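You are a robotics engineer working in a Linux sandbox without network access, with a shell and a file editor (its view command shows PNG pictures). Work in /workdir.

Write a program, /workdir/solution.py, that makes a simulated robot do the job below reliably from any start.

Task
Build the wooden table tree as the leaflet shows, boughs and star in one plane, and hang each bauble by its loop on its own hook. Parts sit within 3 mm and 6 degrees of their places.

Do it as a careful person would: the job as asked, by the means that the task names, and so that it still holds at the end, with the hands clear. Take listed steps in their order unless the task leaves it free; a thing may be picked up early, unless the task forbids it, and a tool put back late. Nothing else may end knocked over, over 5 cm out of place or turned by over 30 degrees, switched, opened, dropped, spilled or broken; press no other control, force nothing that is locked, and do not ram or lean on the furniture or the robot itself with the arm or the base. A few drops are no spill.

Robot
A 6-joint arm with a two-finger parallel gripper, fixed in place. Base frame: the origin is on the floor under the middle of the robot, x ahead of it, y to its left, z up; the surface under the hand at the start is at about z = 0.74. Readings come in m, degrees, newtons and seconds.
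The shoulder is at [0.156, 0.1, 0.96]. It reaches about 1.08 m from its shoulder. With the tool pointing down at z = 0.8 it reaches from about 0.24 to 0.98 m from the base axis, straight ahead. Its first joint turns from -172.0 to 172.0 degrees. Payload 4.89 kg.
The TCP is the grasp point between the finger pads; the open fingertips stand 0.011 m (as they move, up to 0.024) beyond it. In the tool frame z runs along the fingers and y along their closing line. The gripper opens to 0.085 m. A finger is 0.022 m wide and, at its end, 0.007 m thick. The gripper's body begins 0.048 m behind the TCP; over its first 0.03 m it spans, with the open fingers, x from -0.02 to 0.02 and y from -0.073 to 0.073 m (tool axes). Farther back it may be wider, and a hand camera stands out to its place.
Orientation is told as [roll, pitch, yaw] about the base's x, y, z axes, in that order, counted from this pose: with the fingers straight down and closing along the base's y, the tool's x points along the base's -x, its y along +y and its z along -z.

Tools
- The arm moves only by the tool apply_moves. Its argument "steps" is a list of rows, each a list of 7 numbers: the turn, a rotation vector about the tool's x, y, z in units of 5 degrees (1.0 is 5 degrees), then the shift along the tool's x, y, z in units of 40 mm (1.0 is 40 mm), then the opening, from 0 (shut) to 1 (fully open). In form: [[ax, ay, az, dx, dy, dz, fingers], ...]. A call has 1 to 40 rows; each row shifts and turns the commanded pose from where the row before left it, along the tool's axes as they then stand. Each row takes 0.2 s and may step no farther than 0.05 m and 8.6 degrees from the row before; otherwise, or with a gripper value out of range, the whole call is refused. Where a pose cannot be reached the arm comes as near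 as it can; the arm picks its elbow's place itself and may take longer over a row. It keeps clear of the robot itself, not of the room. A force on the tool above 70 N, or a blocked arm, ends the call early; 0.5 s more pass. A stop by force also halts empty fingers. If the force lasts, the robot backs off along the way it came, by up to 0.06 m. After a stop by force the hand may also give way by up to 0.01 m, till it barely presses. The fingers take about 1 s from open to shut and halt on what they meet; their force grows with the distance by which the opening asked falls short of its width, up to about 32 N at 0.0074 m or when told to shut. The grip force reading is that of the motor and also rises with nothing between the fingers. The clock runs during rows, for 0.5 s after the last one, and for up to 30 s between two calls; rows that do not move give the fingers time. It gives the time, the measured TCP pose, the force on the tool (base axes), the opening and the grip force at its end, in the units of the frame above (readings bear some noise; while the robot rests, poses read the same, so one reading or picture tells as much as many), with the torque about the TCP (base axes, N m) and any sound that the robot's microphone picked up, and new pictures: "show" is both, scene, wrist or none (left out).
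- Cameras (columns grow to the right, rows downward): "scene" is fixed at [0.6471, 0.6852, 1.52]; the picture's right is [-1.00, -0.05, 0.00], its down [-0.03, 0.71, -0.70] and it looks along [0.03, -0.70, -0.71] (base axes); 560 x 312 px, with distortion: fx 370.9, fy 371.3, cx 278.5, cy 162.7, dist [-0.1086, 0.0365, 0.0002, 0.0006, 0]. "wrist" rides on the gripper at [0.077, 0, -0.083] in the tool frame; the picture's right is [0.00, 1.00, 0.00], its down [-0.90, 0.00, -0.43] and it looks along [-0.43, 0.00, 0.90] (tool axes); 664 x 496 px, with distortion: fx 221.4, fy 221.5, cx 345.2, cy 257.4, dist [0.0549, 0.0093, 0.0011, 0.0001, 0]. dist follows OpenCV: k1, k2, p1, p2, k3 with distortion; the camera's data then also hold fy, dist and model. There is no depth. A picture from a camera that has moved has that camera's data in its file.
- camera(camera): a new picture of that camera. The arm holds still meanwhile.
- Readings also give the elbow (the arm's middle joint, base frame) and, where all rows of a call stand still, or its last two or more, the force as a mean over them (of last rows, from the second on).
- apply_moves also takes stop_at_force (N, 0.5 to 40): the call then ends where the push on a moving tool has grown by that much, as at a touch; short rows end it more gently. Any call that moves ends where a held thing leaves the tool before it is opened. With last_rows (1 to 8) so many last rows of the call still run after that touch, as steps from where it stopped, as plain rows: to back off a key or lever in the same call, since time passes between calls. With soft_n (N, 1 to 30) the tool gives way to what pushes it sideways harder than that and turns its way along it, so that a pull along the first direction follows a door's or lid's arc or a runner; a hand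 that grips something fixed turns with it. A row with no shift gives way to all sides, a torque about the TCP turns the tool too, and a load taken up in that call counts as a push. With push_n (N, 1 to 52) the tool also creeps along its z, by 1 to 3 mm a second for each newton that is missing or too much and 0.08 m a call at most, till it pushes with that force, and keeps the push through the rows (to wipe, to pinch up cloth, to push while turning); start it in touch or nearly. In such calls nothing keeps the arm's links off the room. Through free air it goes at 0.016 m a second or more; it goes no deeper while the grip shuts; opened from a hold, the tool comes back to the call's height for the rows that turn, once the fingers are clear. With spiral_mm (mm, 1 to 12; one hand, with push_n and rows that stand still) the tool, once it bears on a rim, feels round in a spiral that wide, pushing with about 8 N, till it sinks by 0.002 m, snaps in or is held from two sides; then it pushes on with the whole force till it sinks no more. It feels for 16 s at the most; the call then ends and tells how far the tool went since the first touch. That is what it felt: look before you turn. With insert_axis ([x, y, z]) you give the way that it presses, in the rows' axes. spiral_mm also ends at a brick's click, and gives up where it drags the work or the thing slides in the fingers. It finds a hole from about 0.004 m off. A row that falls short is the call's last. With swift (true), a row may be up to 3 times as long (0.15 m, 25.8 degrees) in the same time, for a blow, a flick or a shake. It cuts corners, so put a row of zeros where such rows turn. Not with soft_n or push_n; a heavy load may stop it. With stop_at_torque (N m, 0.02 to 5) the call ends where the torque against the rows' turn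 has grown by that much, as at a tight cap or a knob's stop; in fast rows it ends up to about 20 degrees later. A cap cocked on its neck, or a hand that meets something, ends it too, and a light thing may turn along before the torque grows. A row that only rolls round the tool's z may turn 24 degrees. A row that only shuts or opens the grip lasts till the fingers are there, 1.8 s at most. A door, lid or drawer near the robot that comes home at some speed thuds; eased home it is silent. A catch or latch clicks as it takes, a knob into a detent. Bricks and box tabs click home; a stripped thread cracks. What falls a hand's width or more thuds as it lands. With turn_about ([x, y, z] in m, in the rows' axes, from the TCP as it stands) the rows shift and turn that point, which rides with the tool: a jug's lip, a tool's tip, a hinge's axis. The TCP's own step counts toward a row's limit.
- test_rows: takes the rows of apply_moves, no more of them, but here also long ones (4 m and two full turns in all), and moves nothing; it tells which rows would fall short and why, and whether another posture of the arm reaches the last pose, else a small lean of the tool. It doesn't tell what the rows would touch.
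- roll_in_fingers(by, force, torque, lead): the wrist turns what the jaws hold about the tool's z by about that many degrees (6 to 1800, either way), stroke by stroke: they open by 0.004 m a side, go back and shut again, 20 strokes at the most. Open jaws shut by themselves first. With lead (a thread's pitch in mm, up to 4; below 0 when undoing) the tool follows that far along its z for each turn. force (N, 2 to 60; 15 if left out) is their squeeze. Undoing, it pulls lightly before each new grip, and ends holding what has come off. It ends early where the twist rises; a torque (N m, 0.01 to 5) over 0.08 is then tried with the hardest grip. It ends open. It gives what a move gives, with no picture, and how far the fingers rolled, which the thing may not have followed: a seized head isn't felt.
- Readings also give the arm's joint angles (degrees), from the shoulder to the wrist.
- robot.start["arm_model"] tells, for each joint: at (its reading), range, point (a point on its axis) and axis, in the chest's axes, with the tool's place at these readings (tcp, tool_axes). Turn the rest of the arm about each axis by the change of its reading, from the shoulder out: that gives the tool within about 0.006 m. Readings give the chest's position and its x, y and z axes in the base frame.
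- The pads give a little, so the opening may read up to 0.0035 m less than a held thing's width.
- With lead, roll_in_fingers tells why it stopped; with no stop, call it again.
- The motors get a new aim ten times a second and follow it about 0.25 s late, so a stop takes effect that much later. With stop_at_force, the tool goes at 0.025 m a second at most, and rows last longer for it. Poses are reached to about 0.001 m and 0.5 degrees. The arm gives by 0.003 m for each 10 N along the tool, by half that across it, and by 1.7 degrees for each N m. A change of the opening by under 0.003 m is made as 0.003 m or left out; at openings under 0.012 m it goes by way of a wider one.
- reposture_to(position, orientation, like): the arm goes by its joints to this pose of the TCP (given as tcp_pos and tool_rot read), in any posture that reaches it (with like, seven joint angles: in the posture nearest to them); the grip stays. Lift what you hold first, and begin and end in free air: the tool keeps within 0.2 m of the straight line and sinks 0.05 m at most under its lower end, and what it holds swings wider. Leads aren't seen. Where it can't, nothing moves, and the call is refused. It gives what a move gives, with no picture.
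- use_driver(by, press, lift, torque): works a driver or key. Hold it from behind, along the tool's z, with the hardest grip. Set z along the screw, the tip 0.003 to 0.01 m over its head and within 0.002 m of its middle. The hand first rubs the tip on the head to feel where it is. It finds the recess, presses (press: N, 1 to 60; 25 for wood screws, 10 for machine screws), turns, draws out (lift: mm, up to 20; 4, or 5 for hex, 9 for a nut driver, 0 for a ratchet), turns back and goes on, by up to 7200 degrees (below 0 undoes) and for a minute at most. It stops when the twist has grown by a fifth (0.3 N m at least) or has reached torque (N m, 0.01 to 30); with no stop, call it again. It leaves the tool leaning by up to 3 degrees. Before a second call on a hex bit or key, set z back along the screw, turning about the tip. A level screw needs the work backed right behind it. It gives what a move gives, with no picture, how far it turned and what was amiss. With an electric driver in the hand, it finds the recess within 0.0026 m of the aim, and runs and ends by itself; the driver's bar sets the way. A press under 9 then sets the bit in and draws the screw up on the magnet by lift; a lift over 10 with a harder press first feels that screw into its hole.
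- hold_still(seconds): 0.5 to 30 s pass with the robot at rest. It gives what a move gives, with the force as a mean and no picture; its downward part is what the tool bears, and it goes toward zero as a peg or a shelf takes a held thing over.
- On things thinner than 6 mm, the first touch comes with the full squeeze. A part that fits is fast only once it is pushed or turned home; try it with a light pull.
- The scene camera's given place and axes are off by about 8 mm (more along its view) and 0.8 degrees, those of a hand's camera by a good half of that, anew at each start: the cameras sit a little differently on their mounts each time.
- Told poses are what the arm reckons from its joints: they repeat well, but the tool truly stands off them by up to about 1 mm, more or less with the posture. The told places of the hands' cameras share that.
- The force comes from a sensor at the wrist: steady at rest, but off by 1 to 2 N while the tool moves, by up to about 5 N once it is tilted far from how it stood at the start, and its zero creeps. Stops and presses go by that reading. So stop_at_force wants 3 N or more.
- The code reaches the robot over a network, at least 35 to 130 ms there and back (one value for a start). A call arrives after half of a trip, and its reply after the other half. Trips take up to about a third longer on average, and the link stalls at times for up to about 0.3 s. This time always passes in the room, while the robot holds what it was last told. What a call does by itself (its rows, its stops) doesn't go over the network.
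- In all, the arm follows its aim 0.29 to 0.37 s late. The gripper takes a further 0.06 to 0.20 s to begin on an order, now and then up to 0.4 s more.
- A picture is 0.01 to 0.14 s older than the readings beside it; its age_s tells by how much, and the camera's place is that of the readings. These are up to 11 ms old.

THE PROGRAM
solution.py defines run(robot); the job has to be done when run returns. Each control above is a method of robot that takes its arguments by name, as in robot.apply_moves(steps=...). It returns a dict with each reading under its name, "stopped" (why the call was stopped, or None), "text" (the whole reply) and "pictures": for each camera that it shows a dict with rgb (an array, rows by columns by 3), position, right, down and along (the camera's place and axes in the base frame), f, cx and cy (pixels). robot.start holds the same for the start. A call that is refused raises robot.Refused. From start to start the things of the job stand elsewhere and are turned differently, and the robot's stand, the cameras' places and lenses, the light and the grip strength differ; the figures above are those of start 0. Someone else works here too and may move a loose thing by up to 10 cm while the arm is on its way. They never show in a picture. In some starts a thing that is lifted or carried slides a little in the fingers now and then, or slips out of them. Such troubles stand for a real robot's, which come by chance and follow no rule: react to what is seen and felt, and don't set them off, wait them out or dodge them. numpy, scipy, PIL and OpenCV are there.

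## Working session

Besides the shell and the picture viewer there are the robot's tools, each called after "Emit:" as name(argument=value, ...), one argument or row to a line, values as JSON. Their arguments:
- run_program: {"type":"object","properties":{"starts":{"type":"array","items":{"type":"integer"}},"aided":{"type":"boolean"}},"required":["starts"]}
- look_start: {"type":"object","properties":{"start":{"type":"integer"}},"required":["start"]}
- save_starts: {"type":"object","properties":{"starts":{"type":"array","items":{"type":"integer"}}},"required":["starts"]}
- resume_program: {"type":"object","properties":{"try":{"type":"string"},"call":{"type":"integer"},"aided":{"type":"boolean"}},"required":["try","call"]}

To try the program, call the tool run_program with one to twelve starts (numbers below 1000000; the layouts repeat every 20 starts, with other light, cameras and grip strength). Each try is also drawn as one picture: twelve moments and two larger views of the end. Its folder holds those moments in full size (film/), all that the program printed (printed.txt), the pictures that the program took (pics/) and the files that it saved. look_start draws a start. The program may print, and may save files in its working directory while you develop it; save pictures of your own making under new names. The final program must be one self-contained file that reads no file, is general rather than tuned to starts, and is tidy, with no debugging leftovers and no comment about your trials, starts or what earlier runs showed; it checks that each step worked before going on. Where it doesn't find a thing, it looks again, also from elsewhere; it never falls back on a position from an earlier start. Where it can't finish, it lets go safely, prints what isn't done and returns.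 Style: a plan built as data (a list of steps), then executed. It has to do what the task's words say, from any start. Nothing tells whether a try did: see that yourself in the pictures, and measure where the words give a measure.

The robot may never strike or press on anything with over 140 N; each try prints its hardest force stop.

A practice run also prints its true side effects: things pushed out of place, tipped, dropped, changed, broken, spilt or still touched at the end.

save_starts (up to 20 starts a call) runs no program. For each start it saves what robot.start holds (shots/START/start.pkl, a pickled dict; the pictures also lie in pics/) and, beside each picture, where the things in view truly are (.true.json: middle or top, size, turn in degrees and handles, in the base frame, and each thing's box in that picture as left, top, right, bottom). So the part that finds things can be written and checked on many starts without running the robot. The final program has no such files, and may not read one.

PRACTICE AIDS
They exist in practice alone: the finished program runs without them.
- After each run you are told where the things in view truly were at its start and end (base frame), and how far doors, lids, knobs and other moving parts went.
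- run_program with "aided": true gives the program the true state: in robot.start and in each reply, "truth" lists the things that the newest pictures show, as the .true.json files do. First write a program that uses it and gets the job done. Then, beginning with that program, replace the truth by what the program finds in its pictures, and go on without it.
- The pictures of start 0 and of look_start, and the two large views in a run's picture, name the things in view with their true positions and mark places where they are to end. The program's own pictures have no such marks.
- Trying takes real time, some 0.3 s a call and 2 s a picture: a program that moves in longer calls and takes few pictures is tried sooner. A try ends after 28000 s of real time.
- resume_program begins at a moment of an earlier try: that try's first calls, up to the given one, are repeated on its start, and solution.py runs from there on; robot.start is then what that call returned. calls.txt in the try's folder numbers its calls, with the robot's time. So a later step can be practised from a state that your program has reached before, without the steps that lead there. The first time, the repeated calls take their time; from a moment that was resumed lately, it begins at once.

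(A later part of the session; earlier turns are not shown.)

```bash
cd /workdir && cat src/c_vision.py src/d_calibration.py
```

```text
# ---------------------------------------------------------------- pictures, and fitting shapes to them

GAMMA = 2.2


class View:
    """A picture with its camera; mount is the correction to the camera's told pose."""

    def __init__(self, picture, mount=None, tool=None, gap=None):
        self.image = picture["rgb"].astype(np.float32)
        self.light = (self.image / 255) ** GAMMA
        self.size = np.array(self.image.shape[1::-1])
        u, _, vt = np.linalg.svd(np.array([picture[axis] for axis in ("right", "down", "along")], float).T)
        self.told = pose(picture["position"])
        self.told[:3, :3] = u @ vt
        self.camera = self.told if mount is None else self.told @ mount
        self.focal = np.array([picture["f"], picture.get("fy", picture["f"])], float)
        self.middle = np.array([picture["cx"], picture["cy"]], float)
        self.lens = np.array(picture.get("dist", np.zeros(5)), float)
        self.tool = tool
        self.blockers = [] if tool is None else [(hand_shape(round(gap, 3)), tool)]

    @property
    def eye(self):
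        return self.camera[:3, 3]

    def behind(self, *blockers):
        """This view with more (shape, pose) pairs in the way."""
        view = copy.copy(self)
        view.blockers = self.blockers + list(blockers)
        return view

    def project(self, points):
        q = (np.asarray(points, float) - self.eye) @ self.camera[:3, :3]
        x, y = np.moveaxis(np.clip(q[..., :2] / np.maximum(q[..., 2:], 1e-6), -2, 2), -1, 0)
        k1, k2, p1, p2, k3 = self.lens
        r = x * x + y * y
        gain = 1 + r * (k1 + r * (k2 + r * k3))
        bent = [x * gain + 2 * p1 * x * y + p2 * (r + 2 * x * x), y * gain + p1 * (r + 2 * y * y) + 2 * p2 * x * y]
        return np.stack(bent, -1) * self.focal + self.middle

    def rays(self, pixels):
        matrix = np.array([[self.focal[0], 0, self.middle[0]], [0, self.focal[1], self.middle[1]], [0, 0, 1]])
        flat = cv2.undistortPointsIter(np.asarray(pixels, float).reshape(-1, 1, 2), matrix, self.lens,
                                       None, None, (3, 30, 1e-7)).reshape(-1, 2)
        return unit(np.c_[flat, np.ones(len(flat))] @ self.camera[:3, :3].T)

    def at_height(self, pixels, z):
        rays = self.rays(pixels)
        return self.eye + rays * ((z - self.eye[2]) / np.minimum(rays[:, 2], -1e-3))[:, None]

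    def frames(self, points, border=4):
        pixels = self.project(points)
        ahead = (np.asarray(points) - self.eye) @ self.camera[:3, 2] > 0.01
        return ahead & np.all((pixels >= border) & (pixels <= self.size - 1 - border), -1)

    def sees(self, points, border=4):
        seen = self.frames(points, border)
        for shape, T in self.blockers:
            back = inverse(T)
            seen[seen] = ~shape.hides(carry(back, points[seen]), carry(back, self.eye))
        return seen

    def colours(self, pixels, image=None, how=cv2.INTER_CUBIC):
        """The colours at an array of pixels, rows by columns by 2."""
        grid = np.clip(pixels, -10, 5000).astype(np.float32)
        return cv2.remap(self.image if image is None else image, grid[..., 0], grid[..., 1], how,
                         borderMode=cv2.BORDER_REPLICATE)


def marks_in_sight(view, shape, T):
    """The shape's marks that the view shows clear of each other: indices, pixels, normals and weights."""
    points = carry(T, shape.points)
    index = np.flatnonzero(view.sees(points) & ~shape.hides(shape.points, carry(inverse(T), view.eye)))
    pixels = view.project(points[index])
    along = view.project(points[index] + shape.tangents[index] @ T[:3, :3].T * MM) - pixels
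    normals = unit(along[:, ::-1] * (1, -1))
    keep = norm(along) > 0.15
    if len(index) > 1:
        i, j = cKDTree(pixels).query_pairs(5.0, output_type="ndarray").T
        gap = np.abs(np.sum((pixels[i] - pixels[j]) * normals[i], 1))
        crowded = ((shape.lines[index[i]] != shape.lines[index[j]]) & (gap > 0.6) & (gap < 2.6)
                   & (np.abs(np.sum(normals[i] * normals[j], 1)) > 0.9))
        keep[i[crowded]] = keep[j[crowded]] = False
    return index[keep], pixels[keep], normals[keep], np.minimum(norm(along)[keep], 1.0)


def contrast(view, image, pixels, normals, widths, offsets):
    """At these offsets across each mark: the size of the colour step, or how a wire of that half width stands out."""
    spots = pixels[:, None] + offsets[..., None] * normals[:, None]
    along = normals[:, None, ::-1] * (1, -1)

    def band(across):
        centre = spots + across[:, None, None] * normals[:, None]
        return sum(view.colours(centre + k * along, image) for k in (-1, 0, 1)) / 3

    wire = widths > 0
    half = np.where(wire, widths + 1.3, 0.6)
    left, right = band(-half), band(half)
    size = norm(right - left)
    if wire.any():
        core = (band(widths * 0.5) + band(-widths * 0.5)) / 2
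        size[wire] = np.sqrt(np.maximum(np.sum((core - left) * (core - right), 2), 0))[wire]
    return size


def find_edges(view, pixels, normals, widths, reach):
    """The offset and strength of the likeliest edge near each mark.

    It is placed in linear light, because there the lens's blur does not shift it to the dark side.
    """
    offsets = np.arange(-reach - 0.5, reach + 0.51, 0.5)
    size = contrast(view, view.image, pixels, normals, widths, offsets[None])
    middle = size[:, 1:-1]
    peaks = (middle >= size[:, :-2]) & (middle >= size[:, 2:])
    merit = peaks * np.sqrt(middle) * np.exp(-0.5 * (offsets[1:-1] / reach) ** 2)
    rows, best = np.arange(len(pixels)), merit.argmax(1) + 1
    near = offsets[best, None] + np.arange(-3, 4) * 0.5
    linear = contrast(view, view.light, pixels, normals, widths, near)
    top = linear[:, 1:-1].argmax(1) + 1
    a, b, c = (linear[rows, top + k] for k in (-1, 0, 1))
    fine = np.clip(0.5 * (a - c) / np.minimum(a - 2 * b + c, -1e-9), -1, 1)
    return near[rows, top] + 0.5 * fine, np.where(merit.max(1) > 0, size[rows, best], 0)


class Fit:
    """A fitted pose, the share of marks that the pictures bear out, and the doubt left in mm and degrees."""

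    def __init__(self, T, support=0.0, doubt=None):
        self.pose, self.support = T, support
        self.doubt = np.full(6, np.inf) if doubt is None else doubt


def matches(view, shape, T, reach):
    """Marks of the shape, where the view shows them, the normals there, weights, and whether each is distinct."""
    shape = shape.seen_from(carry(inverse(T), view.eye))
    index, pixels, normals, weights = marks_in_sight(view, shape, T)
    if len(index) == 0:
        return None
    widths = shape.radii[index] * view.focal[0] / norm(carry(T, shape.points[index]) - view.eye)
    offsets, strength = find_edges(view, pixels, normals, widths, reach)
    trust = weights * strength ** 2 / (strength ** 2 + 12.0 ** 2) * np.where(widths > 0, 0.3, 1.0)
    return (shape.points[index], pixels + offsets[:, None] * normals, normals, trust,
            weights * shape.says(index), strength > 5)


def fit(shape, T, views, slack, reaches=(6, 4, 3, 2, 2), pivot=(0, 0, 0)):
    """Moves a pose till the shape's marks lie on the pictures' edges.

    slack tells how far it may be off: mm along and degrees about the shape's axes through the pivot.
    """
    slack = np.array(slack, float)
    free = np.flatnonzero(slack)
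    there, back = T @ pose(pivot), pose(-np.array(pivot, float))

    def moved(x):
        step = np.zeros(6)
        step[free] = x
        return there @ pose(step[:3] * MM, step[3:]) @ back

    def misses(x):
        now = moved(x)
        return np.concatenate([np.sum((view.project(carry(now, m[0])) - m[1]) * m[2], 1) for view, m in found])

    x = np.zeros(len(free))
    for reach in reaches:
        found = [(view, m) for view in views if (m := matches(view, shape, moved(x), reach))]
        if sum(len(m[0]) for _, m in found) < 8:
            return Fit(T)
        trust, weights, distinct = (np.concatenate([m[k] for _, m in found]) for k in (3, 4, 5))
        miss = misses(x)
        slopes = np.stack([(misses(x + 0.01 * e) - miss) / 0.01 for e in np.eye(len(free))], 1)
        step = np.zeros(len(free))
        for scale in np.geomspace(reach * 0.6, reach * 0.25, 6):
            weight = trust / (1 + ((miss + slopes @ step) / scale) ** 2) ** 2
            stiffness = slopes.T @ (slopes * weight[:, None]) + np.diag(slack[free] ** -2.0)
            step = -np.linalg.solve(stiffness, slopes.T @ (weight * miss) + x / slack[free] ** 2)
        x = x + step
    doubt = np.zeros(6)
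    doubt[free] = np.sqrt(np.diag(np.linalg.inv(stiffness)))
    return Fit(moved(x), np.average(distinct & (np.abs(misses(x)) < 0.8), weights=weights), doubt)


def best_fit(shape, starts, views, slack, pivot=(0, 0, 0)):
    return max((fit(shape, T, views, slack, pivot=pivot) for T in starts), key=lambda found: found.support)


def edge_tensor(view):
    """For each pixel the squared colour slopes, from which the slope in any direction follows."""
    down, right = np.gradient(cv2.GaussianBlur(view.image, (0, 0), 0.7), axis=(0, 1))
    return cv2.GaussianBlur(np.dstack([(right * right).sum(2), (right * down).sum(2), (down * down).sum(2)]), (0, 0), 0.8)


def scan(shape, T, views, spans, pivot=(0, 0, 0), count=8):
    """From a grid of poses round T, those where the marks lie best on edges; spans lists its steps as in slack."""
    grid = np.stack(np.meshgrid(*spans, indexing="ij"), -1)
    steps, poses = grid.reshape(-1, 6), np.tile(np.eye(4), (grid[..., 0].size, 1, 1))
    poses[:, :3, :3], poses[:, :3, 3] = Rotation.from_rotvec(steps[:, 3:], degrees=True).as_matrix(), steps[:, :3] * MM
    poses = T @ pose(pivot) @ poses @ pose(-np.array(pivot, float))
    scores = np.zeros(len(poses))
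    for view in views:
        outline = shape.seen_from(carry(inverse(T), view.eye))
        index, _, normals, weights = (column[::2] for column in marks_in_sight(view, outline, T))
        if len(index):
            points = (poses[:, :3, :3] @ outline.points[index].T + poses[:, :3, 3:]).swapaxes(1, 2)
            tensor = view.colours(view.project(points), edge_tensor(view), cv2.INTER_LINEAR)
            x, y = normals.T
            slope = np.sqrt(np.abs(np.sum(tensor * np.c_[x * x, 2 * x * y, y * y], 2)))
            scores += slope / (slope + 5) @ (weights * outline.says(index))
    peaks = np.flatnonzero(scores >= maximum_filter(scores.reshape(grid.shape[:-1]), 3).ravel())
    return poses[peaks[np.argsort(-scores[peaks])[:count]]]


# ---------------------------------------------------------------- how the hand camera sits on its mount

def features(view):
    grey = cv2.cvtColor(view.image.astype(np.uint8), cv2.COLOR_RGB2GRAY)
    spots, marks = cv2.SIFT_create(contrastThreshold=0.02, enable_precise_upscale=True).detectAndCompute(grey, None)
    if len(spots) < 2:
        return np.zeros((0, 3)), marks
    rays = view.rays([spot.pt for spot in spots])
    keep = (np.array([spot.size for spot in spots]) < 9) & view.sees(view.eye + 0.5 * rays)
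    return rays[keep] @ view.camera[:3, :3], marks[keep]


def calibrate(views):
    """The mount under which rays to the same spot from different views meet, its doubt, and those spots."""
    found, pairs, rays = [features(view) for view in views], [], []
    for (i, (rays_i, marks_i)), (j, (rays_j, marks_j)) in itertools.combinations(enumerate(found), 2):
        if min(len(rays_i), len(rays_j)) > 1 and norm(views[i].eye - views[j].eye) > 0.03:
            for best, second in cv2.BFMatcher().knnMatch(marks_i, marks_j, k=2):
                if best.distance < 0.7 * second.distance:
                    pairs.append((i, j))
                    rays.append((rays_i[best.queryIdx], rays_j[best.trainIdx]))
    if len(pairs) < 50:
        raise Trouble("the pictures have too little in common to check the camera")
    pairs, rays, told = np.array(pairs), np.array(rays), np.array([view.told for view in views])

    def sights(x):
        cameras = (told @ pose(x[:3] * MM, x[3:]))[pairs]
        return cameras[:, :, :3, 3], np.einsum("nkij,nkj->nki", cameras[:, :, :3, :3], rays)

    def misses(x):
        eyes, ways = sights(x)
        normals = np.cross(unit(eyes[:, 1] - eyes[:, 0])[:, None], ways)
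        miss = np.sum(normals[:, 0] * ways[:, 1], 1) / norm(normals.reshape(-1, 6))
        return np.r_[miss * views[0].focal[0], x / (40, 40, 40, 4, 4, 4)]

    x = np.zeros(6)
    for scale in (2.0, 0.6, 0.3):
        solved = least_squares(misses, x, loss="cauchy", f_scale=scale)
        x = solved.x
    eyes, ways = sights(x)
    across = np.cross(ways[:, 0], ways[:, 1])
    depth = np.sum(np.cross(eyes[:, 1] - eyes[:, 0], ways[:, 1]) * across, 1) / norm(across) ** 2
    sound = (np.abs(solved.fun[:-6]) < 0.6) & (depth > 0) & (norm(across) > 0.1)
    doubt = 0.3 * np.sqrt(np.diag(np.linalg.inv(solved.jac.T @ solved.jac)))
    return pose(x[:3] * MM, x[3:]), doubt, (eyes[:, 0] + depth[:, None] * ways[:, 0])[sound]
```

```bash
cd /workdir && cat src/d_finding.py src/e_room.py src/f_arm.py
```

```text
# ---------------------------------------------------------------- finding things on the table

CELL = 3 * MM


def likeness(view, colour):
    """How much each pixel has of a colour, from 0 to 1."""
    red, green, blue = np.moveaxis(cv2.GaussianBlur(view.image, (0, 0), 0.8), 2, 0)
    total = red + green + blue + 30
    if colour in ("dark", "brown"):
        measure = (0.9 - total / cv2.medianBlur((total / 4).astype(np.uint8), 61).clip(1) / 4) / 0.4
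        measure *= (colour == "dark") | ((red > 1.2 * green) & (red < 2.4 * green))
    elif colour == "silver":
        measure = (blue / total - cv2.medianBlur((blue / total * 400).astype(np.uint8), 61) / 400) / 0.05
        measure *= (blue < red + 10) & (green < red + 10)
    else:
        measure = {"green": (green - red + 0.02 * total) / 0.08, "red": (red - 1.8 * green) / 0.15,
                   "blue": (blue - red + 0.04 * total) / 0.12,
                   "gold": np.minimum(green - 1.8 * blue, 3 * green - 1.5 * red) / 0.1}[colour] / total
    return np.clip(measure, 0, 1).astype(np.float32)


def clear_of_hand(view):
    pixels = np.stack(np.meshgrid(*(np.arange(2, side, 4) for side in view.size)), 2)
    clear = view.sees(view.eye + 0.2 * view.rays(pixels), border=0).reshape(pixels.shape[:2])
    return cv2.resize(clear.astype(np.float32), tuple(view.size))


def stencil(length, width, yaw):
    """Weighs what lies in a rectangle against what lies round it."""
    steps = np.arange(-round(length / 2 / CELL) - 6, round(length / 2 / CELL) + 7) * CELL
    along, across = np.moveaxis(np.abs(carry(upright((0, 0, 0), -yaw), np.dstack(np.meshgrid(steps, steps, [0])))), 2, 0)[:2]
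    inside = (along <= length / 2) & (across <= width / 2)
    beyond = np.maximum(along - length / 2, across - width / 2)
    around = (beyond > 4 * MM) & (beyond < 15 * MM)
    kernel = inside / inside.sum() - around / around.sum()
    if length > 3 * width:
        ends = around & (across <= width / 2)
        kernel -= 0.5 * ends / ends.sum()
    return kernel.astype(np.float32)


def spots(views, colour, heights, length, width, around, reach):
    """Where the views agree on a patch of this colour and size at these heights: (score, x, y, yaw), best first."""
    steps = np.arange(-reach, reach, CELL)
    x, y = np.meshgrid(around[0] + steps, around[1] + steps)
    total, count = np.zeros(x.shape, np.float32), np.zeros(x.shape, np.float32)
    for view in views:
        picture = np.dstack([likeness(view, colour), clear_of_hand(view)])
        for height in heights:
            points = np.dstack([x, y, np.full(x.shape, height)])
            like, clear = np.moveaxis(view.colours(view.project(points), picture, cv2.INTER_LINEAR), 2, 0)
            weight = clear * view.frames(points) / len(heights)
            total += like * weight
            count += weight
    plan = total / (count + 0.2)
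    yaws = np.arange(0, 180, 6) if length > 1.5 * width else [0]
    scores = np.array([cv2.filter2D(plan, -1, stencil(length, width, yaw)) for yaw in yaws])
    best = scores.max(0)
    peaks = np.argwhere((best >= cv2.dilate(best, np.ones((11, 11), np.uint8))) & (best > 0.08))
    return sorted(((best[i, j], x[i, j], y[i, j], yaws[scores[:, i, j].argmax()]) for i, j in peaks), reverse=True)


@dataclasses.dataclass(frozen=True)
class Kind:
    """A sort of part. It shows its colour at some heights over its origin, in a patch of some length and width."""
    shape: Shape
    colour: str
    heights: tuple
    patch: tuple
    turns: tuple = (0,)  # the yaws to try beside the patch's own
    period: int = 180  # the turn after which it looks the same
    width: float = 0.0  # between the fingers
    merit: float = 1.35  # what colour and edges must add up to


def find(kind, views, around, reach, level, tries=5):
    """The likeliest thing of a kind that stands at this level near a place, or None."""
    best, best_merit = None, kind.merit
    patches = spots(views, kind.colour, level + np.array(kind.heights), *kind.patch, around, reach)
    for score, x, y, yaw in patches[:tries]:
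        for turn in kind.turns:
            found = fit(kind.shape, upright((x, y, level), yaw + turn), views, (8, 8, 0, 0, 0, 15))
            if found.support + score > best_merit:
                best, best_merit = found.pose, found.support + score
    return best


def find_leaflet(points, foot):
    """The middle of the leaflet's front edge, from spots in space of which most are print on it."""
    points = points[(np.abs(points[:, 2] - TABLE - 0.14) < 0.13) & (norm(points[:, :2] - foot[:2]) < 0.6)]
    setback = (points[:, 2] - TABLE) * math.tan(math.radians(LEAFLET_LEAN))
    most, best = 30, None
    for yaw in range(360):
        ahead = points @ heading(yaw + 90) - setback
        near = np.abs(ahead[:, None] - ahead[::max(1, len(ahead) // 40)]) < 0.004
        if near.size and near.sum(0).max() > most:
            on = near[:, near.sum(0).argmax()]
            ends = np.percentile(points[on] @ heading(yaw), (1, 99))
            most, best = on.sum(), upright(ends.mean() * heading(yaw) + ahead[on].mean() * heading(yaw + 90) + TABLE * Z, yaw)
    return best


def find_board(views, around, reach):
    """The board under which the coloured things stand as they are packed; the star is at its +y end."""
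    seen = {colour: np.array(spots(views, colour, [TABLE + height], size, size, around, reach)[:10]).reshape(-1, 4)
            for colour, height, size in (("red", 0.036, 0.022), ("blue", 0.036, 0.022), ("gold", 0.07, 0.02))}
    slots = [(seen[colour], np.array([x, y, 0.0])) for colour, x, y in PACKING if colour in seen and len(seen[colour])]
    best, best_merit = None, 1.5
    for (seen_a, a), (seen_b, b) in itertools.combinations(slots, 2):
        for p, q in itertools.product(seen_a[:, 1:3], seen_b[:, 1:3]):
            if abs(norm(q - p) - norm(b - a)) < 0.008:
                yaw = math.degrees(math.atan2(*(q - p)[::-1]) - math.atan2(*(b - a)[1::-1]))
                board = upright((*p, TABLE), yaw) @ pose(-a)
                merit = sum(np.max(them[:, 0] * np.exp(-(norm(them[:, 1:3] - carry(board, slot)[:2]) / 0.01) ** 2))
                            for them, slot in slots)
                if merit > best_merit:
                    best, best_merit = board, merit
    return None if best is None else fit(BOARD, best, views, (4, 4, 0, 0, 0, 3)).pose


# ---------------------------------------------------------------- where the arm can go

SHOULDER = np.array([0.06, 0.0, 0.96])  # on the first joint's axis
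UPPER_ARM, FOREARM, SIDE_STEP, WRIST_LINK, HAND_LENGTH = 0.425, 0.392, 0.134, 0.1, 0.242
JOINT_LOW = np.array([-165, -90, 14, -60, 25, -168])
JOINT_HIGH = np.array([165, 108, 152, 266, 155, 168])
LINK_SIZES = np.array([(62, 62, 260), (52, 60, 52), (52, 52, 70)]) * MM
CLUTTER = 0.11  # how high the things stand that the job has no use for
ROOMY = 0.03  # gaps wider than this are not worked out


def posture(poses):
    """For each tool pose: the joint angles, and the poses of the forearm and the two wrist housings."""
    x, y, z, place = np.moveaxis(poses[:, :3], 2, 0)
    wrist = place - HAND_LENGTH * z - SHOULDER
    swing = np.arctan2(wrist[:, 1], wrist[:, 0]) - np.arcsin(np.minimum(SIDE_STEP / norm(wrist[:, :2]), 1))
    out = np.c_[np.cos(swing), np.sin(swing), 0 * swing]
    side = np.cross(Z, out)
    link = unit(np.cross(z, side))
    end = wrist - WRIST_LINK * link - SIDE_STEP * side
    bend = np.arccos(np.clip((norm(end) ** 2 - UPPER_ARM ** 2 - FOREARM ** 2) / (2 * UPPER_ARM * FOREARM), -1, 1))
    lift = (np.arctan2(np.sum(end * out, 1), end[:, 2])
            - np.arctan2(FOREARM * np.sin(bend), UPPER_ARM + FOREARM * np.cos(bend)))
    elbow = UPPER_ARM * (np.sin(lift)[:, None] * out + np.cos(lift)[:, None] * Z)
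    joints = np.c_[swing, lift, bend, lift + bend - np.arctan2(-link[:, 2], np.sum(link * out, 1)),
                   np.arccos(np.sum(z * side, 1)), np.arctan2(np.sum(y * link, 1), -np.sum(x * link, 1))]
    links = np.tile(np.eye(4), (len(poses), 3, 1, 1))
    for i, (middle, along) in enumerate((((elbow + end) / 2, unit(end - elbow)),
                                         (end + 0.09 * side, link), (end + SIDE_STEP * side, link))):
        links[:, i, :3] = np.stack([np.cross(side, along), side, along, SHOULDER + middle], 2)
    return np.degrees(joints), links


def separation(A, a, B, b):
    """A lower bound for the gaps between pairs of boxes with these poses and half sizes."""
    u, v = A[:, :3, :3], B[:, :3, :3]
    rows_u, rows_v = u.swapaxes(1, 2), v.swapaxes(1, 2)
    crossed = np.cross(rows_u[:, :, None], rows_v[:, None]).reshape(-1, 9, 3)
    axes = np.concatenate([rows_u, rows_v, unit(crossed)], 1)
    between_middles = np.abs(axes @ (A - B)[:, :3, 3:])
    return (between_middles - np.abs(axes @ u) @ a[..., None] - np.abs(axes @ v) @ b[..., None]).max((1, 2))


class Room:
    """Tells how near the arm, the hand and its load come to a list of (shape, pose) pairs."""

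    def __init__(self, things):
        self.boxes = np.array([T @ box for shape, T in things for box, _ in shape.bulk])
        self.sizes = np.array([size for shape, _ in things for _, size in shape.bulk])

    def gaps(self, poses, gap, load=None):
        """The narrowest gap at each tool pose; below zero where the arm cannot take it."""
        poses = np.array(poses)
        joints, links = posture(poses)
        bulk = hand_shape(round(gap, 3)).bulk + ([(load[1] @ box, size) for box, size in load[0].bulk] if load else [])
        boxes = np.concatenate([links, poses[:, None] @ np.array([box for box, _ in bulk])], 1)
        sizes = np.r_[LINK_SIZES, [size for _, size in bulk]]
        offsets = np.einsum("pmoi,oij->pmoj", boxes[:, :, None, :3, 3] - self.boxes[:, :3, 3], self.boxes[:, :3, :3])
        rough = norm(np.maximum(np.abs(offsets) - self.sizes, 0)) - norm(sizes)[:, None]
        p, m, o = np.nonzero(rough < ROOMY)
        gaps = np.full(len(poses), ROOMY)
        np.minimum.at(gaps, p, separation(boxes[p, m], sizes[m], self.boxes[o], self.sizes[o]))
        gaps[np.any((joints < JOINT_LOW) | (joints > JOINT_HIGH), 1)] = -1
        return gaps


def line(A, B, stride=0.02, turn=6.0):
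    """Poses from A straight to B, turning the way round that the wrist allows."""
    joints, _ = posture(np.array([A, B]))
    swivel = np.diff(joints[:, 0] - joints[:, 5])[0]
    distance, angle = apart(A, B)
    swivel *= angle > 45 or abs(swivel) > 180
    rest = turn_of(upright((0, 0, 0), -swivel) @ B @ inverse(A))
    count = max(1, math.ceil(max(distance / stride, (abs(swivel) + norm(rest)) / turn)))
    shares = np.arange(1, count + 1)[:, None] / count
    poses = np.tile(A, (count, 1, 1))
    turns = Rotation.from_rotvec(shares * swivel * Z, degrees=True) * Rotation.from_rotvec(shares * rest, degrees=True)
    poses[:, :3, :3] = turns.as_matrix() @ A[:3, :3]
    poses[:, :3, 3] += shares * (B - A)[:3, 3]
    return poses


def path(*stops, stride=0.02):
    return np.concatenate([stops[:1]] + [line(A, B, stride) for A, B in zip(stops, stops[1:])])


def route(things, start, goal, gap, load):
    """The stops of the shortest clear way between two tool poses, or None.

    Low down it only rises from the start and sinks to the goal, since not all on the table is known.
    """
    room, lofty = Room(things), Room(things + [(TABLETOP, pose((0, 0, TABLE + CLUTTER)))])
    nodes, columns = [start, goal], [0, 1]
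    for column, end in enumerate((start, goal)):
        outward = (end[:3, 3] - SHOULDER) * (1, 1, 0)
        for base in (end, end @ pose((0, 0, -0.06)), shifted(end, -0.5 * max(norm(outward) - 0.5, 0.1) * unit(outward)),
                     shifted(end, 0.55 * unit(outward) - outward)):
            for z in [base[2, 3]] + [z for z in (0.91, 0.96, 1.03, 1.1, 1.17) if z > base[2, 3] + 0.02]:
                nodes.append(shifted(base, (z - base[2, 3]) * Z))
                columns.append(column if norm((base - end)[:2, 3]) < 0.07 else 2)
    gaps = room.gaps(nodes, gap, load)
    if min(gaps[:2]) < -0.5:
        return None

    def clear(i, j):
        poses = line(nodes[i], nodes[j])
        need = np.min([np.full(len(poses), 0.02)] + [
            gaps[k] - MM + 0.1 * np.maximum(norm((poses - nodes[k])[:, :3, 3]) - 0.06, 0) for k in (0, 1)], 0)
        distance, angle = apart(nodes[i], nodes[j])
        low = columns[i] == columns[j] < 2 or (distance < 0.12 and angle < 20 and j == 1)
        return np.all((room if low else lofty).gaps(poses, gap, load) >= need)

    queue, reached = [(0.0, 0.0, [0])], set()
    while queue:
        _, length, way = heapq.heappop(queue)
        if way[-1] in reached or (len(way) > 1 and not clear(*way[-2:])):
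            continue
        if way[-1] == 1:
            return [nodes[i] for i in way[1:]]
        reached.add(way[-1])
        for i in np.flatnonzero(gaps > min(*gaps[:2], 0.003) - MM):
            further = length + 0.03 + norm((nodes[i] - nodes[way[-1]])[:3, 3])
            heapq.heappush(queue, (further + norm((nodes[i] - goal)[:3, 3]), further, way + [i]))
    return None


# ---------------------------------------------------------------- moving

FULLY_OPEN = 0.085
TOUCH = 3.5  # newtons


class Arm:
    """The robot's calls, in terms of poses."""

    def __init__(self, robot):
        self.robot, self.mount, self.opening = robot, np.eye(4), FULLY_OPEN
        self.read(robot.start)

    def read(self, reply):
        self.reply, self.gap, self.stopped = reply, reply["finger_gap"], reply["stopped"]
        self.pose = pose(reply["tcp_pos"])
        turn = Rotation.from_euler("xyz", reply["tool_rot"], degrees=True)
        self.pose[:3, :3] = turn.as_matrix() @ np.diag([-1.0, 1.0, -1.0])

    @property
    def opening_now(self):
        """The gap that the fingers have or are about to have."""
        return self.opening or self.gap

    def move(self, *stops, stride=0.04, rest=0, show=None, **options):
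        """Goes straight from stop to stop, then rests for some rows; tells whether nothing stopped it."""
        poses = [self.pose]
        for stop in stops:
            poses += [poses[-1]] * (len(poses) > 1) + list(line(poses[-1], stop, stride, turn=8.0))
        poses += [poses[-1]] * rest
        steps = [inverse(A) @ B for A, B in zip(poses, poses[1:])]
        rows = [[*(turn_of(step) / 5).tolist(), *(step[:3, 3] / 0.04).tolist(), self.opening / FULLY_OPEN]
                for step in steps]
        for first in range(0, len(rows), 40):
            if show and first + 40 >= len(rows):
                options["show"] = show
            self.read(self.robot.apply_moves(steps=rows[first:first + 40], **options))
            if self.stopped:
                return False
        return True

    def go(self, *stops, **options):
        """A move through free air."""
        if not self.move(*stops, **options):
            raise Trouble(self.stopped)

    def feel(self, *stops, stride, **options):
        """A move that ends at a touch; tells whether it got all the way."""
        if not self.move(*stops, stride=stride, stop_at_force=TOUCH, **options) and "force" not in self.stopped:
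            raise Trouble(self.stopped)
        return not self.stopped

    def view(self):
        return View(self.reply["pictures"]["wrist"], self.mount, self.pose, self.gap)

    def look(self, *stops, stride=0.04):
        self.go(*stops, stride=stride, rest=2, show="wrist")
        return self.view()

    def fingers(self, opening):
        self.opening = opening
        self.move(rest=2)
```

```bash
cd /workdir && cat src/g_plan.py src/h_job.py
```

```text
# ---------------------------------------------------------------- the plan

BOUGH_HALVES = {"long bough": 112, "medium bough": 80, "short bough": 48}
BAUBLE_BOUGHS = {"red": "long bough", "silver": "medium bough", "blue": "short bough"}
HANGING = HOOK[1][1] * MM + 1.9 * MM - LOOP_RADIUS - LOOP_HEIGHT  # a hung ball's height over its bough's underside

KINDS = {
    "foot": Kind(FOOT, "dark", (FOOT_HEIGHT,), (0.018, 0.018), (0, 45), 90, merit=1.45),
    "trunk": Kind(TRUNK, "brown", (0.035, 0.055, 0.085, 0.115, 0.145), (0.014, 0.014), (0, 30, 60), 90, 0.016, 1.1),
    "star": Kind(STAR, "gold", (0.04, 0.05), (0.04, 0.014), (0, -25, 25), 180, 0.014, 1.25),
    **{name: Kind(bough_shape(half, hole), "green", (0.017,), (2 * half * MM, BOUGH_WIDTH), width=BOUGH_WIDTH)
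       for (name, half), hole in zip(BOUGH_HALVES.items(), (16.8, 12.8, 8.8))},
    **{f"{colour} bauble {number}": Kind(BAUBLE, colour, (0.0,), (0.022, 0.022), (0, 60, 120), 180, 0.028, 1.0)
       for colour in BAUBLE_BOUGHS for number in (1, 2)},
}


@dataclasses.dataclass(frozen=True)
class Step:
    """Bring a part to a place in the frame of what takes it."""
    action: str
    part: str
    onto: str
    place: tuple
    top: float = 0.0  # the height in that frame above which it is free
    mouth: float = 0.0  # the height from which on it is a close fit


PLAN = [
    Step("seat", "trunk", "foot", (0, 0, FOOT_FLOOR), FOOT_HEIGHT, FOOT_HEIGHT),
    Step("seat", "long bough", "trunk", (0, 0, 82 * MM), TRUNK_HEIGHT, 146 * MM),
    Step("seat", "medium bough", "trunk", (0, 0, 146 * MM), TRUNK_HEIGHT, 210 * MM),
    Step("seat", "short bough", "trunk", (0, 0, 210 * MM), TRUNK_HEIGHT, TRUNK_HEIGHT),
    Step("seat", "star", "trunk", (0, 0, 210 * MM + BOUGH_HEIGHT), TRUNK_HEIGHT, TRUNK_HEIGHT),
] + [
    Step("hang", f"{colour} bauble {number}", bough, (side * (BOUGH_HALVES[bough] + HOOK[1][0]) * MM, 0, HANGING))
    for colour, bough in BAUBLE_BOUGHS.items() for number, side in ((1, 1), (2, -1))
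]


def grips(kind):
    """The ways to hold a part, as (cost, tool pose in the part's frame); the fingers close along its y."""
    tip = finger_reach(kind.width)
    if kind.shape is TRUNK:
        return [((lean - 48) / 15, tool_pose((0, 0, 0.115), 0, lean)) for lean in (48, 56, 64)]
    if kind.shape is STAR:
        return [(abs(lean - 25) / 20, tool_pose((0, 0, 0.056), 0, lean)) for lean in (0, 12, 25, 37, 48)]
    ways = []
    for lean in range(10, 56, 5):
        sine, cosine = math.sin(math.radians(lean)), math.cos(math.radians(lean))
        if kind.shape is BAUBLE:
            inset = (BALL_RADIUS - BALL_SUNK - 1.5 * MM) / (sine + cosine)
            ways.append((abs(lean - 28) / 15, tool_pose((0, 0, 0), 0, lean) @ pose((inset - 11 * MM, 0, inset - tip))))
        else:
            height = 2.5 * MM + tip * cosine + 11 * MM * sine
            ways += [(abs(lean - 28) / 25 + (back / 0.04) ** 2, tool_pose((-back - tip * sine, 0, height), 0, lean))
                     for back in np.arange(0, 0.6 * kind.patch[0] / 2, 0.008)]
    return ways


def attitudes(step):
    """The ways a part may come to its place, as (cost, pose in the frame of what takes it)."""
    if step.action == "seat":
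        return [(0.0, upright(step.place, yaw)) for yaw in range(0, 360, KINDS[step.part].period)]
    facing = upright(step.place, 180 * (step.place[0] > 0)) @ pose(LOOP_HEIGHT * Z)
    return [((yaw / 16) ** 2 + (pitch / 14) ** 2 + (roll / 18) ** 2,
             facing @ pose(turn=yaw * Z) @ pose(turn=roll * X) @ pose(turn=pitch * Y) @ pose(-LOOP_HEIGHT * Z))
            for yaw in (0, -12, 12, -24, 24, -35, 35) for pitch in (0, -10, 10, -20, 20) for roll in (0, -15, 15, -30, 30)]


def lead_in(step, attitude):
    """The part's poses from in front of its place into it, in the frame of what takes it."""
    if step.action == "seat":
        return [shifted(attitude, (step.top + 0.02 - step.place[2]) * Z), attitude]
    out = np.sign(step.place[0]) * X
    run, rise = (np.array(HOOK[2]) - HOOK[1]) * MM
    threaded = shifted(attitude, (LOOP_RADIUS - 1.9 * MM) * Z)
    at_tip = shifted(threaded, run * out + rise * Z)
    return [shifted(at_tip, 0.02 * out + 2 * MM * Z), at_tip, threaded, shifted(attitude, MM * Z)]


def hover(grasp, kind):
    """Where the open hand waits before it closes in on a part."""
    return grasp @ pose((0, 0, -0.06)) if kind.shape is TRUNK else shifted(grasp, 0.05 * Z)


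def backed_off(tool):
    return tool @ pose((0, 0, -0.06))


def opening_for(kind):
    return kind.width + (0.014 if kind.shape is BAUBLE else 0.02)


def best_way(step, things, stances, holds):
    """The cheapest (cost, stance, grip, attitude) that is clear from the pick-up to the retreat, or None.

    things maps names to (shape, pose); stances are the poses that the part may be taken to stand in, or None if held.
    """
    kind, frame = KINDS[step.part], things[step.onto][1]
    others = {name: thing for name, thing in things.items() if name != step.part}
    room = Room(list(others.values()))
    beside = Room([thing for name, thing in others.items() if name not in (step.onto, "foot", "holder", "short bough")
                   or name == "short bough" and step.part not in ("star", "blue bauble 1", "blue bauble 2")])
    opening = opening_for(kind)

    @functools.cache
    def can_take(i, j):
        grasp, load = stances[i] @ holds[j][1], (kind.shape, inverse(holds[j][1]))
        return (room.gaps(path(hover(grasp, kind), grasp), opening).min() > MM / 2
                and beside.gaps(path(shifted(grasp, 0.01 * Z), shifted(grasp, 0.05 * Z)), kind.width, load).min() > MM)

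    @functools.cache
    def can_bring(j, k):
        grip = holds[j][1]
        way = path(*[frame @ T @ grip for T in lead_in(step, arrivals[k][1])])
        return (room.gaps(path(way[-1], backed_off(way[-1])), opening).min() > MM
                and room.gaps(way, kind.width).min() > MM
                and beside.gaps(way, kind.width, (kind.shape, inverse(grip))).min() > MM)

    arrivals = attitudes(step)
    for cost, j, k in sorted((hold[0] + arrival[0], j, k) for j, hold in enumerate(holds) for k, arrival in enumerate(arrivals)):
        takes = [None] if stances is None else [stance for i, stance in enumerate(stances) if can_take(i, j)]
        if takes and can_bring(j, k):
            return cost, takes, holds[j][1], arrivals[k][1]
    return None


# ---------------------------------------------------------------- what is where

SEEN = 0.62  # the share of a thing's edges that the pictures must bear out
LOOKOUT = 1.15  # a height well above everything on the table
FOOT_VIEWS = ((-0.03, -0.14, 1.10, -50, 10), (-0.08, 0, 1.12, 25, 25), (0.03, 0.18, 1.12, -30, 15))
LEAFLET_VIEWS = ((-0.03, 0.13, 1.08, 0, 0), (-0.03, -0.13, 1.08, 0, 0), (-0.03, -0.12, 1.07, 65, 20), (-0.07, 0, 1.07, 0, 30),
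                 (-0.03, 0.12, 1.07, -65, 20), (0, 0, 1.09, 100, -10), (0, 0, 1.09, -90, -10))  # ahead, left, z, yaw, lean


def bearing(place):
    return math.degrees(math.atan2(place[1] - SHOULDER[1], place[0] - SHOULDER[0]))


class Bench:
    """Keeps track of the things on the table and in the hand, and moves the hand among them."""

    def __init__(self, robot):
        self.arm = Arm(robot)
        self.things = {"table": (TABLETOP, pose((0, 0, TABLE)))}
        self.carriers = {}  # what each thing rests on
        self.load = None  # the shape in the hand, with its pose in the tool frame

    def where(self, name):
        return self.things[name][1]

    def put(self, name, T):
        """Notes a new pose for a thing, and takes along what rests on it."""
        change = T @ inverse(self.where(name))
        self.things[name] = (self.things[name][0], T)
        for other in self.things:
            if self.carriers.get(other) == name:
                self.put(other, change @ self.where(other))

    def others(self, *names):
        return [thing for name, thing in self.things.items() if name not in names]

    def is_clear(self, *stops, margin=2 * MM):
        return Room(self.others()).gaps(path(*stops), self.arm.opening_now, self.load).min() > margin

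    def way_to(self, goal):
        return route(self.others(), self.arm.pose, goal, self.arm.opening_now, self.load)

    def glances(self, middle, *asides):
        """Goes to a pose and takes pictures from beside it, as far as there is room."""
        stops, views = self.way_to(middle), []
        if stops is None:
            raise Trouble("there is no clear way")
        for aside in asides:
            spots = [middle @ pose(aside * share * Y) for share in (1, 0.7, -1, 0.4)]
            views.append(self.arm.look(*stops, next((spot for spot in spots if self.is_clear(middle, spot)), middle)))
            stops = []
        return views

    def views_from(self, frame, table):
        views = []
        for ahead, left, z, yaw, lean in table:
            stops = self.way_to(frame @ tool_pose((ahead, left, z - frame[2, 3]), yaw, lean))
            if stops:
                views.append(self.arm.look(*stops))
        return views

    def views_round(self, place, swings, distance=0.28):
        """Pictures of a place from as many of these sides as the arm can get to."""
        views = []
        for swing in swings:
            goals = (tool_pose(place, bearing(place) + swing, lean) @ pose((-0.05, 0, -distance - extra))
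                     for extra in (0, 0.06) for lean in (25, 10, 40))
            stops = next(filter(None, map(self.way_to, goals)), None)
            if stops:
                views.append(self.arm.look(*stops))
        return views

    def screened(self, views, name):
        """The views with all but the named thing in the way."""
        return [view.behind(*self.others(name), *([(self.load[0], view.tool @ self.load[1])] if self.load else []))
                for view in views]

    def measure(self, name, views, slack, pivot=(0, 0, 0), turns=(0,)):
        """Fits a thing to the views near where it is thought to be; tells whether it is there."""
        shape, T = self.things[name]
        views = self.screened(views, name)
        found = max((fit(shape, T @ pose(turn=turn * Z), views, slack, pivot=pivot) for turn in turns),
                    key=lambda candidate: candidate.support)
        if found.support > SEEN:
            self.put(name, found.pose)
        return found.support > SEEN

    def survey(self):
        """Finds the foot, checks the camera's mount on the leaflet's print, and finds the other things."""
        arm = self.arm
        scene = View(arm.reply["pictures"]["scene"])
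        views = [View(arm.reply["pictures"]["wrist"], None, arm.pose, arm.gap)]
        arm.opening = 0.05
        arm.move(shifted(arm.pose, (LOOKOUT - arm.pose[2, 3]) * Z))
        for swing in (0, 25, -25, 50, -50, 80, -80):
            yaw = bearing(scene.at_height([scene.middle], TABLE)[0]) + swing
            views.append(arm.look(tool_pose((*(SHOULDER + 0.47 * heading(yaw))[:2], LOOKOUT), yaw, 10)))
            foot = find(KINDS["foot"], views[-1:], SHOULDER + 0.55 * heading(yaw), 0.45, TABLE)
            if foot is not None:
                break
        else:
            raise Trouble("the foot is nowhere to be seen")
        centre = foot[:3, 3]
        overview = [views[-1]] + self.views_from(upright(centre, bearing(centre)), FOOT_VIEWS)
        views += overview[1:]
        for swings in ((), (-60, 0, 60), (-100, 100, 30)):
            views += self.views_round(centre, swings, 0.36)
            leaflet = find_leaflet(calibrate(views)[2], centre)
            if leaflet is not None:
                break
        else:
            raise Trouble("the leaflet is nowhere to be seen")
        self.things["leaflet"] = (LEAFLET, leaflet)
        views += self.views_from(leaflet @ pose(turn=90 * Z), LEAFLET_VIEWS)
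        arm.mount, _, points = calibrate(views)
        for view in views:
            view.camera = view.told @ arm.mount
        self.things["leaflet"] = (LEAFLET, find_leaflet(points, centre))
        for name in ("foot", "trunk", *BOUGH_HALVES, "board"):
            if not self.recognise(name, overview, centre, 0.55):
                self.search(name, centre, 0.55)

    def recognise(self, name, views, around, reach):
        """Looks through the views for a thing, and notes it with all that comes with it."""
        if name == "board":
            T = find_board(views, around, reach)
        else:
            T = find(KINDS[name], views, around, reach, TABLE + HOLDER_FLOOR * (name == "trunk"), 8)
        if T is None:
            return False
        self.things[name] = (BOARD if name == "board" else KINDS[name].shape, T)
        if name == "trunk":
            self.things["holder"] = (HOLDER, shifted(T, -HOLDER_FLOOR * Z))
        if name == "board":
            for colour, x, y in PACKING:
                part = "star" if colour == "gold" else f"{colour} bauble {1 + (x > 0)}"
                height = BOARD_HEIGHT + (BALL_RADIUS - BALL_SUNK) * (part != "star")
                self.things[part] = (KINDS[part].shape, T @ pose((x, y, height)))
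                self.carriers[part] = "board"
        return True

    def search(self, name, around, reach):
        for swings in ((-45, 0, 45), (-90, 20, 90)):
            if self.recognise(name, self.views_round(around, swings), around, reach):
                return
        raise Trouble(f"the {name} is nowhere to be seen")


# ---------------------------------------------------------------- the job

STANDING = {FOOT: (4, 4, 0.5, 0, 0, 3), TRUNK: (4, 4, 0, 0.7, 0.7, 5), STAR: (5, 5, 0.4, 0.5, 0.5, 6), BAUBLE: (4, 4, 0.7, 4, 4, 15)}
GRIPPED = {TRUNK: (2, 2, 0, 2, 0.7, 2), BAUBLE: (1, 2, 1, 8, 8, 10)}
PECKS = [0.35 * MM * math.sqrt(i) * heading(137.5 * i) for i in range(24)]


class Job(Bench):
    """Carries out the plan's steps."""

    def __init__(self, robot):
        super().__init__(robot)
        self.done = set()

    def stances(self, name, things):
        return [things[name][1] @ pose(turn=yaw * Z) for yaw in range(0, 360, KINDS[name].period)]

    def choose_plane(self):
        """Of the two planes that the square trunk allows, takes the one in which the rest is easier."""
        def cost(turn):
            things, total = dict(self.things), 0.0
            things["trunk"] = (TRUNK, self.where("trunk") @ pose(turn=turn * Z))
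            for step in PLAN[1:]:
                way = best_way(step, things, self.stances(step.part, things), grips(KINDS[step.part]))
                total += 100 if way is None else way[0] ** 2
                things[step.part] = (KINDS[step.part].shape, things[step.onto][1] @ pose(step.place))
            return total
        self.put("trunk", self.where("trunk") @ pose(turn=min((0, 90), key=cost) * Z))

    def take(self, step):
        name, kind, arm = step.part, KINDS[step.part], self.arm
        slack = STANDING.get(kind.shape, (5, 5, 0.3, 0, 0, 5))
        arm.opening = opening_for(kind)
        for _ in range(5):
            way = best_way(step, self.things, self.stances(name, self.things), grips(kind))
            if way is None:
                raise Trouble(f"the {name} cannot be reached")
            _, stances, grip, _ = way
            stance = min(stances, key=lambda T: abs(wrap(yaw_of(T) - bearing(T[:3, 3]))))
            self.put(name, stance)
            views = self.glances(hover(stance @ grip, kind), 0.045, 0.0)
            if not self.measure(name, views, slack, turns=(0, 20, -20, 40, -40) if kind.shape is TRUNK else (0,)):
                self.search("board" if self.carriers.get(name) == "board" else name, stance[:3, 3], 0.15)
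                continue
            distance, angle = apart(stance, self.where(name))
            if distance > 0.01 or angle > 12:
                continue
            grasp = upright(self.where(name)[:3, 3], yaw_of(self.where(name))) @ grip
            if arm.feel(hover(grasp, kind), grasp, stride=0.005, rest=2, show="wrist"):
                view = arm.view()
                if fit(kind.shape, self.where(name), self.screened([view], name), slack, (2, 2)).support > SEEN - 0.1:
                    self.measure(name, views + [view], slack)
                    self.load = (kind.shape, inverse(arm.pose) @ self.where(name))
                    arm.fingers(0.0)
                    if abs(arm.gap - kind.width + 1.5 * MM) < 3 * MM:
                        del self.things[name]
                        arm.go(shifted(arm.pose, 0.05 * Z), stride=0.01)
                        return
                    self.load = None
                    arm.fingers(opening_for(kind))
            arm.move(hover(grasp, kind), stride=0.01)
        raise Trouble(f"the {name} would not be picked up")

    def check_load(self, name, view):
        """Measures how the part sits in the fingers; gives how far it has moved in them."""
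        shape, held = self.load
        view, T = view.behind(*self.others()), view.tool @ held
        rolls = (0, -9, 9) if shape is BAUBLE else (0,)
        found = max((fit(shape, T @ pose(turn=roll * X), [view], GRIPPED.get(shape, (0.5, 2, 0.3, 2, 0.5, 2))) for roll in rolls),
                    key=lambda candidate: candidate.support)
        slid = fit(shape, T, [view], (5, 2, 5, 3, 6, 3), (12, 8, 6, 4, 3, 2, 2), held[:3, 3] @ -held[:3, :3])
        if slid.support > found.support + 0.05:
            found = slid
        if found.support < SEEN - 0.15:
            raise Trouble(f"the {name} does not sit in the fingers as it should")
        self.load = (shape, inverse(view.tool) @ found.pose)

    def line_up(self, step):
        """Brings the load in front of its place and measures both; gives the load's poses from there on."""
        for _ in range(4):
            way = best_way(step, self.things, None, [(0.0, inverse(self.load[1]))])
            if way is None:
                raise Trouble(f"the {step.part} cannot be brought to its place")
            before, stages = self.where(step.onto), lead_in(step, way[3])
            middle = before @ stages[0] @ inverse(self.load[1])
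            if step.action == "hang":
                middle = next(T for T in (shifted(middle, up * Z) for up in (0.06, 0.03, 0)) if self.is_clear(middle, T, margin=0))
            views = self.glances(middle, 0.045, -0.045)
            self.check_load(step.part, views[-1])
            if step.onto == "foot":
                there = self.measure("foot", views, (4, 4, 0, 0, 0, 3))
                self.put("foot", fit(FOOT_HOLE, self.where("foot"), self.screened(views, "foot"), (1, 1, 0, 0, 0, 3), (3, 2, 2)).pose)
            elif step.onto == "trunk":
                there = self.measure("trunk", views, (3, 3, 0.3, 1, 1, 1), (0, 0, 0.03))
            else:
                there = self.measure(step.onto, views, (3, 3, 0.7, 1.5, 2, 2))
            if not there:
                self.search("foot", self.where("foot")[:3, 3], 0.15)
            elif apart(before, self.where(step.onto))[0] < 0.012:
                return [self.where(step.onto) @ stage for stage in stages]
        raise Trouble(f"the {step.onto} would not stay in its place")

    def off(self, T):
        """Where the load is, seen from a pose."""
        return (inverse(T) @ self.arm.pose @ self.load[1])[:3, 3]

    def aim(self, T):
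        """Brings the load to a pose. The arm moves in small jumps, so it takes a few tries to get close."""
        self.arm.go(T @ inverse(self.load[1]), stride=0.01, rest=1)
        for turn in (None, None, 0, 90, 180, 270):
            if np.abs(self.off(T)[:2]).max() < 0.3 * MM:
                break
            now = (self.arm.pose @ self.load[1]) if turn is None else T @ pose(turn=0.35 * heading(turn))
            now[:3, 3] = T[:3, 3]
            self.arm.go(now @ inverse(self.load[1]), rest=1)

    def sink(self, T, height, stride):
        """Lowers the load along a pose's z till it touches or has this height there; gives the height reached."""
        self.arm.feel(shifted(self.arm.pose, (height - self.off(T)[2]) * T[:3, 2]), stride=stride)
        return self.off(T)[2]

    def seat(self, step):
        above, home = self.line_up(step)
        mouth = step.mouth - step.place[2]
        self.arm.go(above @ inverse(self.load[1]), stride=0.02)
        if step.top > step.mouth and self.sink(home, mouth + 5 * MM, 0.005) > mouth + 8 * MM:
            raise Trouble(f"the {step.part} caught on its way down")
        for peck in PECKS:
            self.aim(home @ pose(peck + (mouth + 3 * MM) * Z))
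            if self.sink(home, mouth - 7 * MM, 0.0012) < mouth - 3.5 * MM:
                break
        else:
            raise Trouble(f"the {step.part} does not go in")
        self.sink(home, 4 * MM, 0.004)
        if self.sink(home, -3 * MM, 0.0012) > 2 * MM:
            raise Trouble(f"the {step.part} sticks before it is home")

    def hang(self, step):
        stages = self.line_up(step)
        tool = [stage @ inverse(self.load[1]) for stage in stages]
        self.arm.go(*(self.way_to(tool[0]) or tool[:1]), stride=0.02)
        if not self.arm.feel(*tool[:3], stride=0.004, rest=2, show="wrist"):
            raise Trouble(f"the {step.part} caught on its hook")
        self.check_load(step.part, self.arm.view())
        if norm(carry(self.arm.pose @ self.load[1], LOOP_HEIGHT * Z) - carry(stages[2], LOOP_HEIGHT * Z)) > 4 * MM:
            raise Trouble(f"the {step.part}'s loop has missed its hook")
        self.arm.feel(stages[3] @ inverse(self.load[1]), stride=0.002)

    def let_go(self, step):
        arm, (shape, held) = self.arm, self.load
        self.things[step.part], self.carriers[step.part] = (shape, arm.pose @ held), step.onto
        self.load = None
        arm.fingers(opening_for(KINDS[step.part]))
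        view = arm.look(backed_off(arm.pose), stride=0.012)
        home = self.where(step.onto) @ pose(step.place)
        if step.action == "hang":
            self.put(step.part, home)
        seen = self.measure(step.part, [view], (3, 3, 2, 8, 8, 15) if shape is BAUBLE else (1, 1, 1, 1, 1, 2))
        miss = (inverse(home) @ self.where(step.part))[:3, 3]
        if not seen or norm(miss) > (0.008 if shape is BAUBLE else 0.003):
            raise Trouble(f"the {step.part} is not in its place")

    def carry_out(self, step):
        if step is PLAN[1]:
            self.choose_plane()
        self.take(step)
        getattr(self, step.action)(step)
        self.let_go(step)
        self.done.add(step)


def run(robot):
    job = Job(robot)
    try:
        job.survey()
        for step in PLAN:
            job.carry_out(step)
    except (Trouble, robot.Refused) as trouble:
        print(f"Stopped: {trouble}")
    left = [step.part for step in PLAN if step not in job.done]
    print("Not done: " + ", ".join(left) if left else "The tree is built and its baubles hang.")
```

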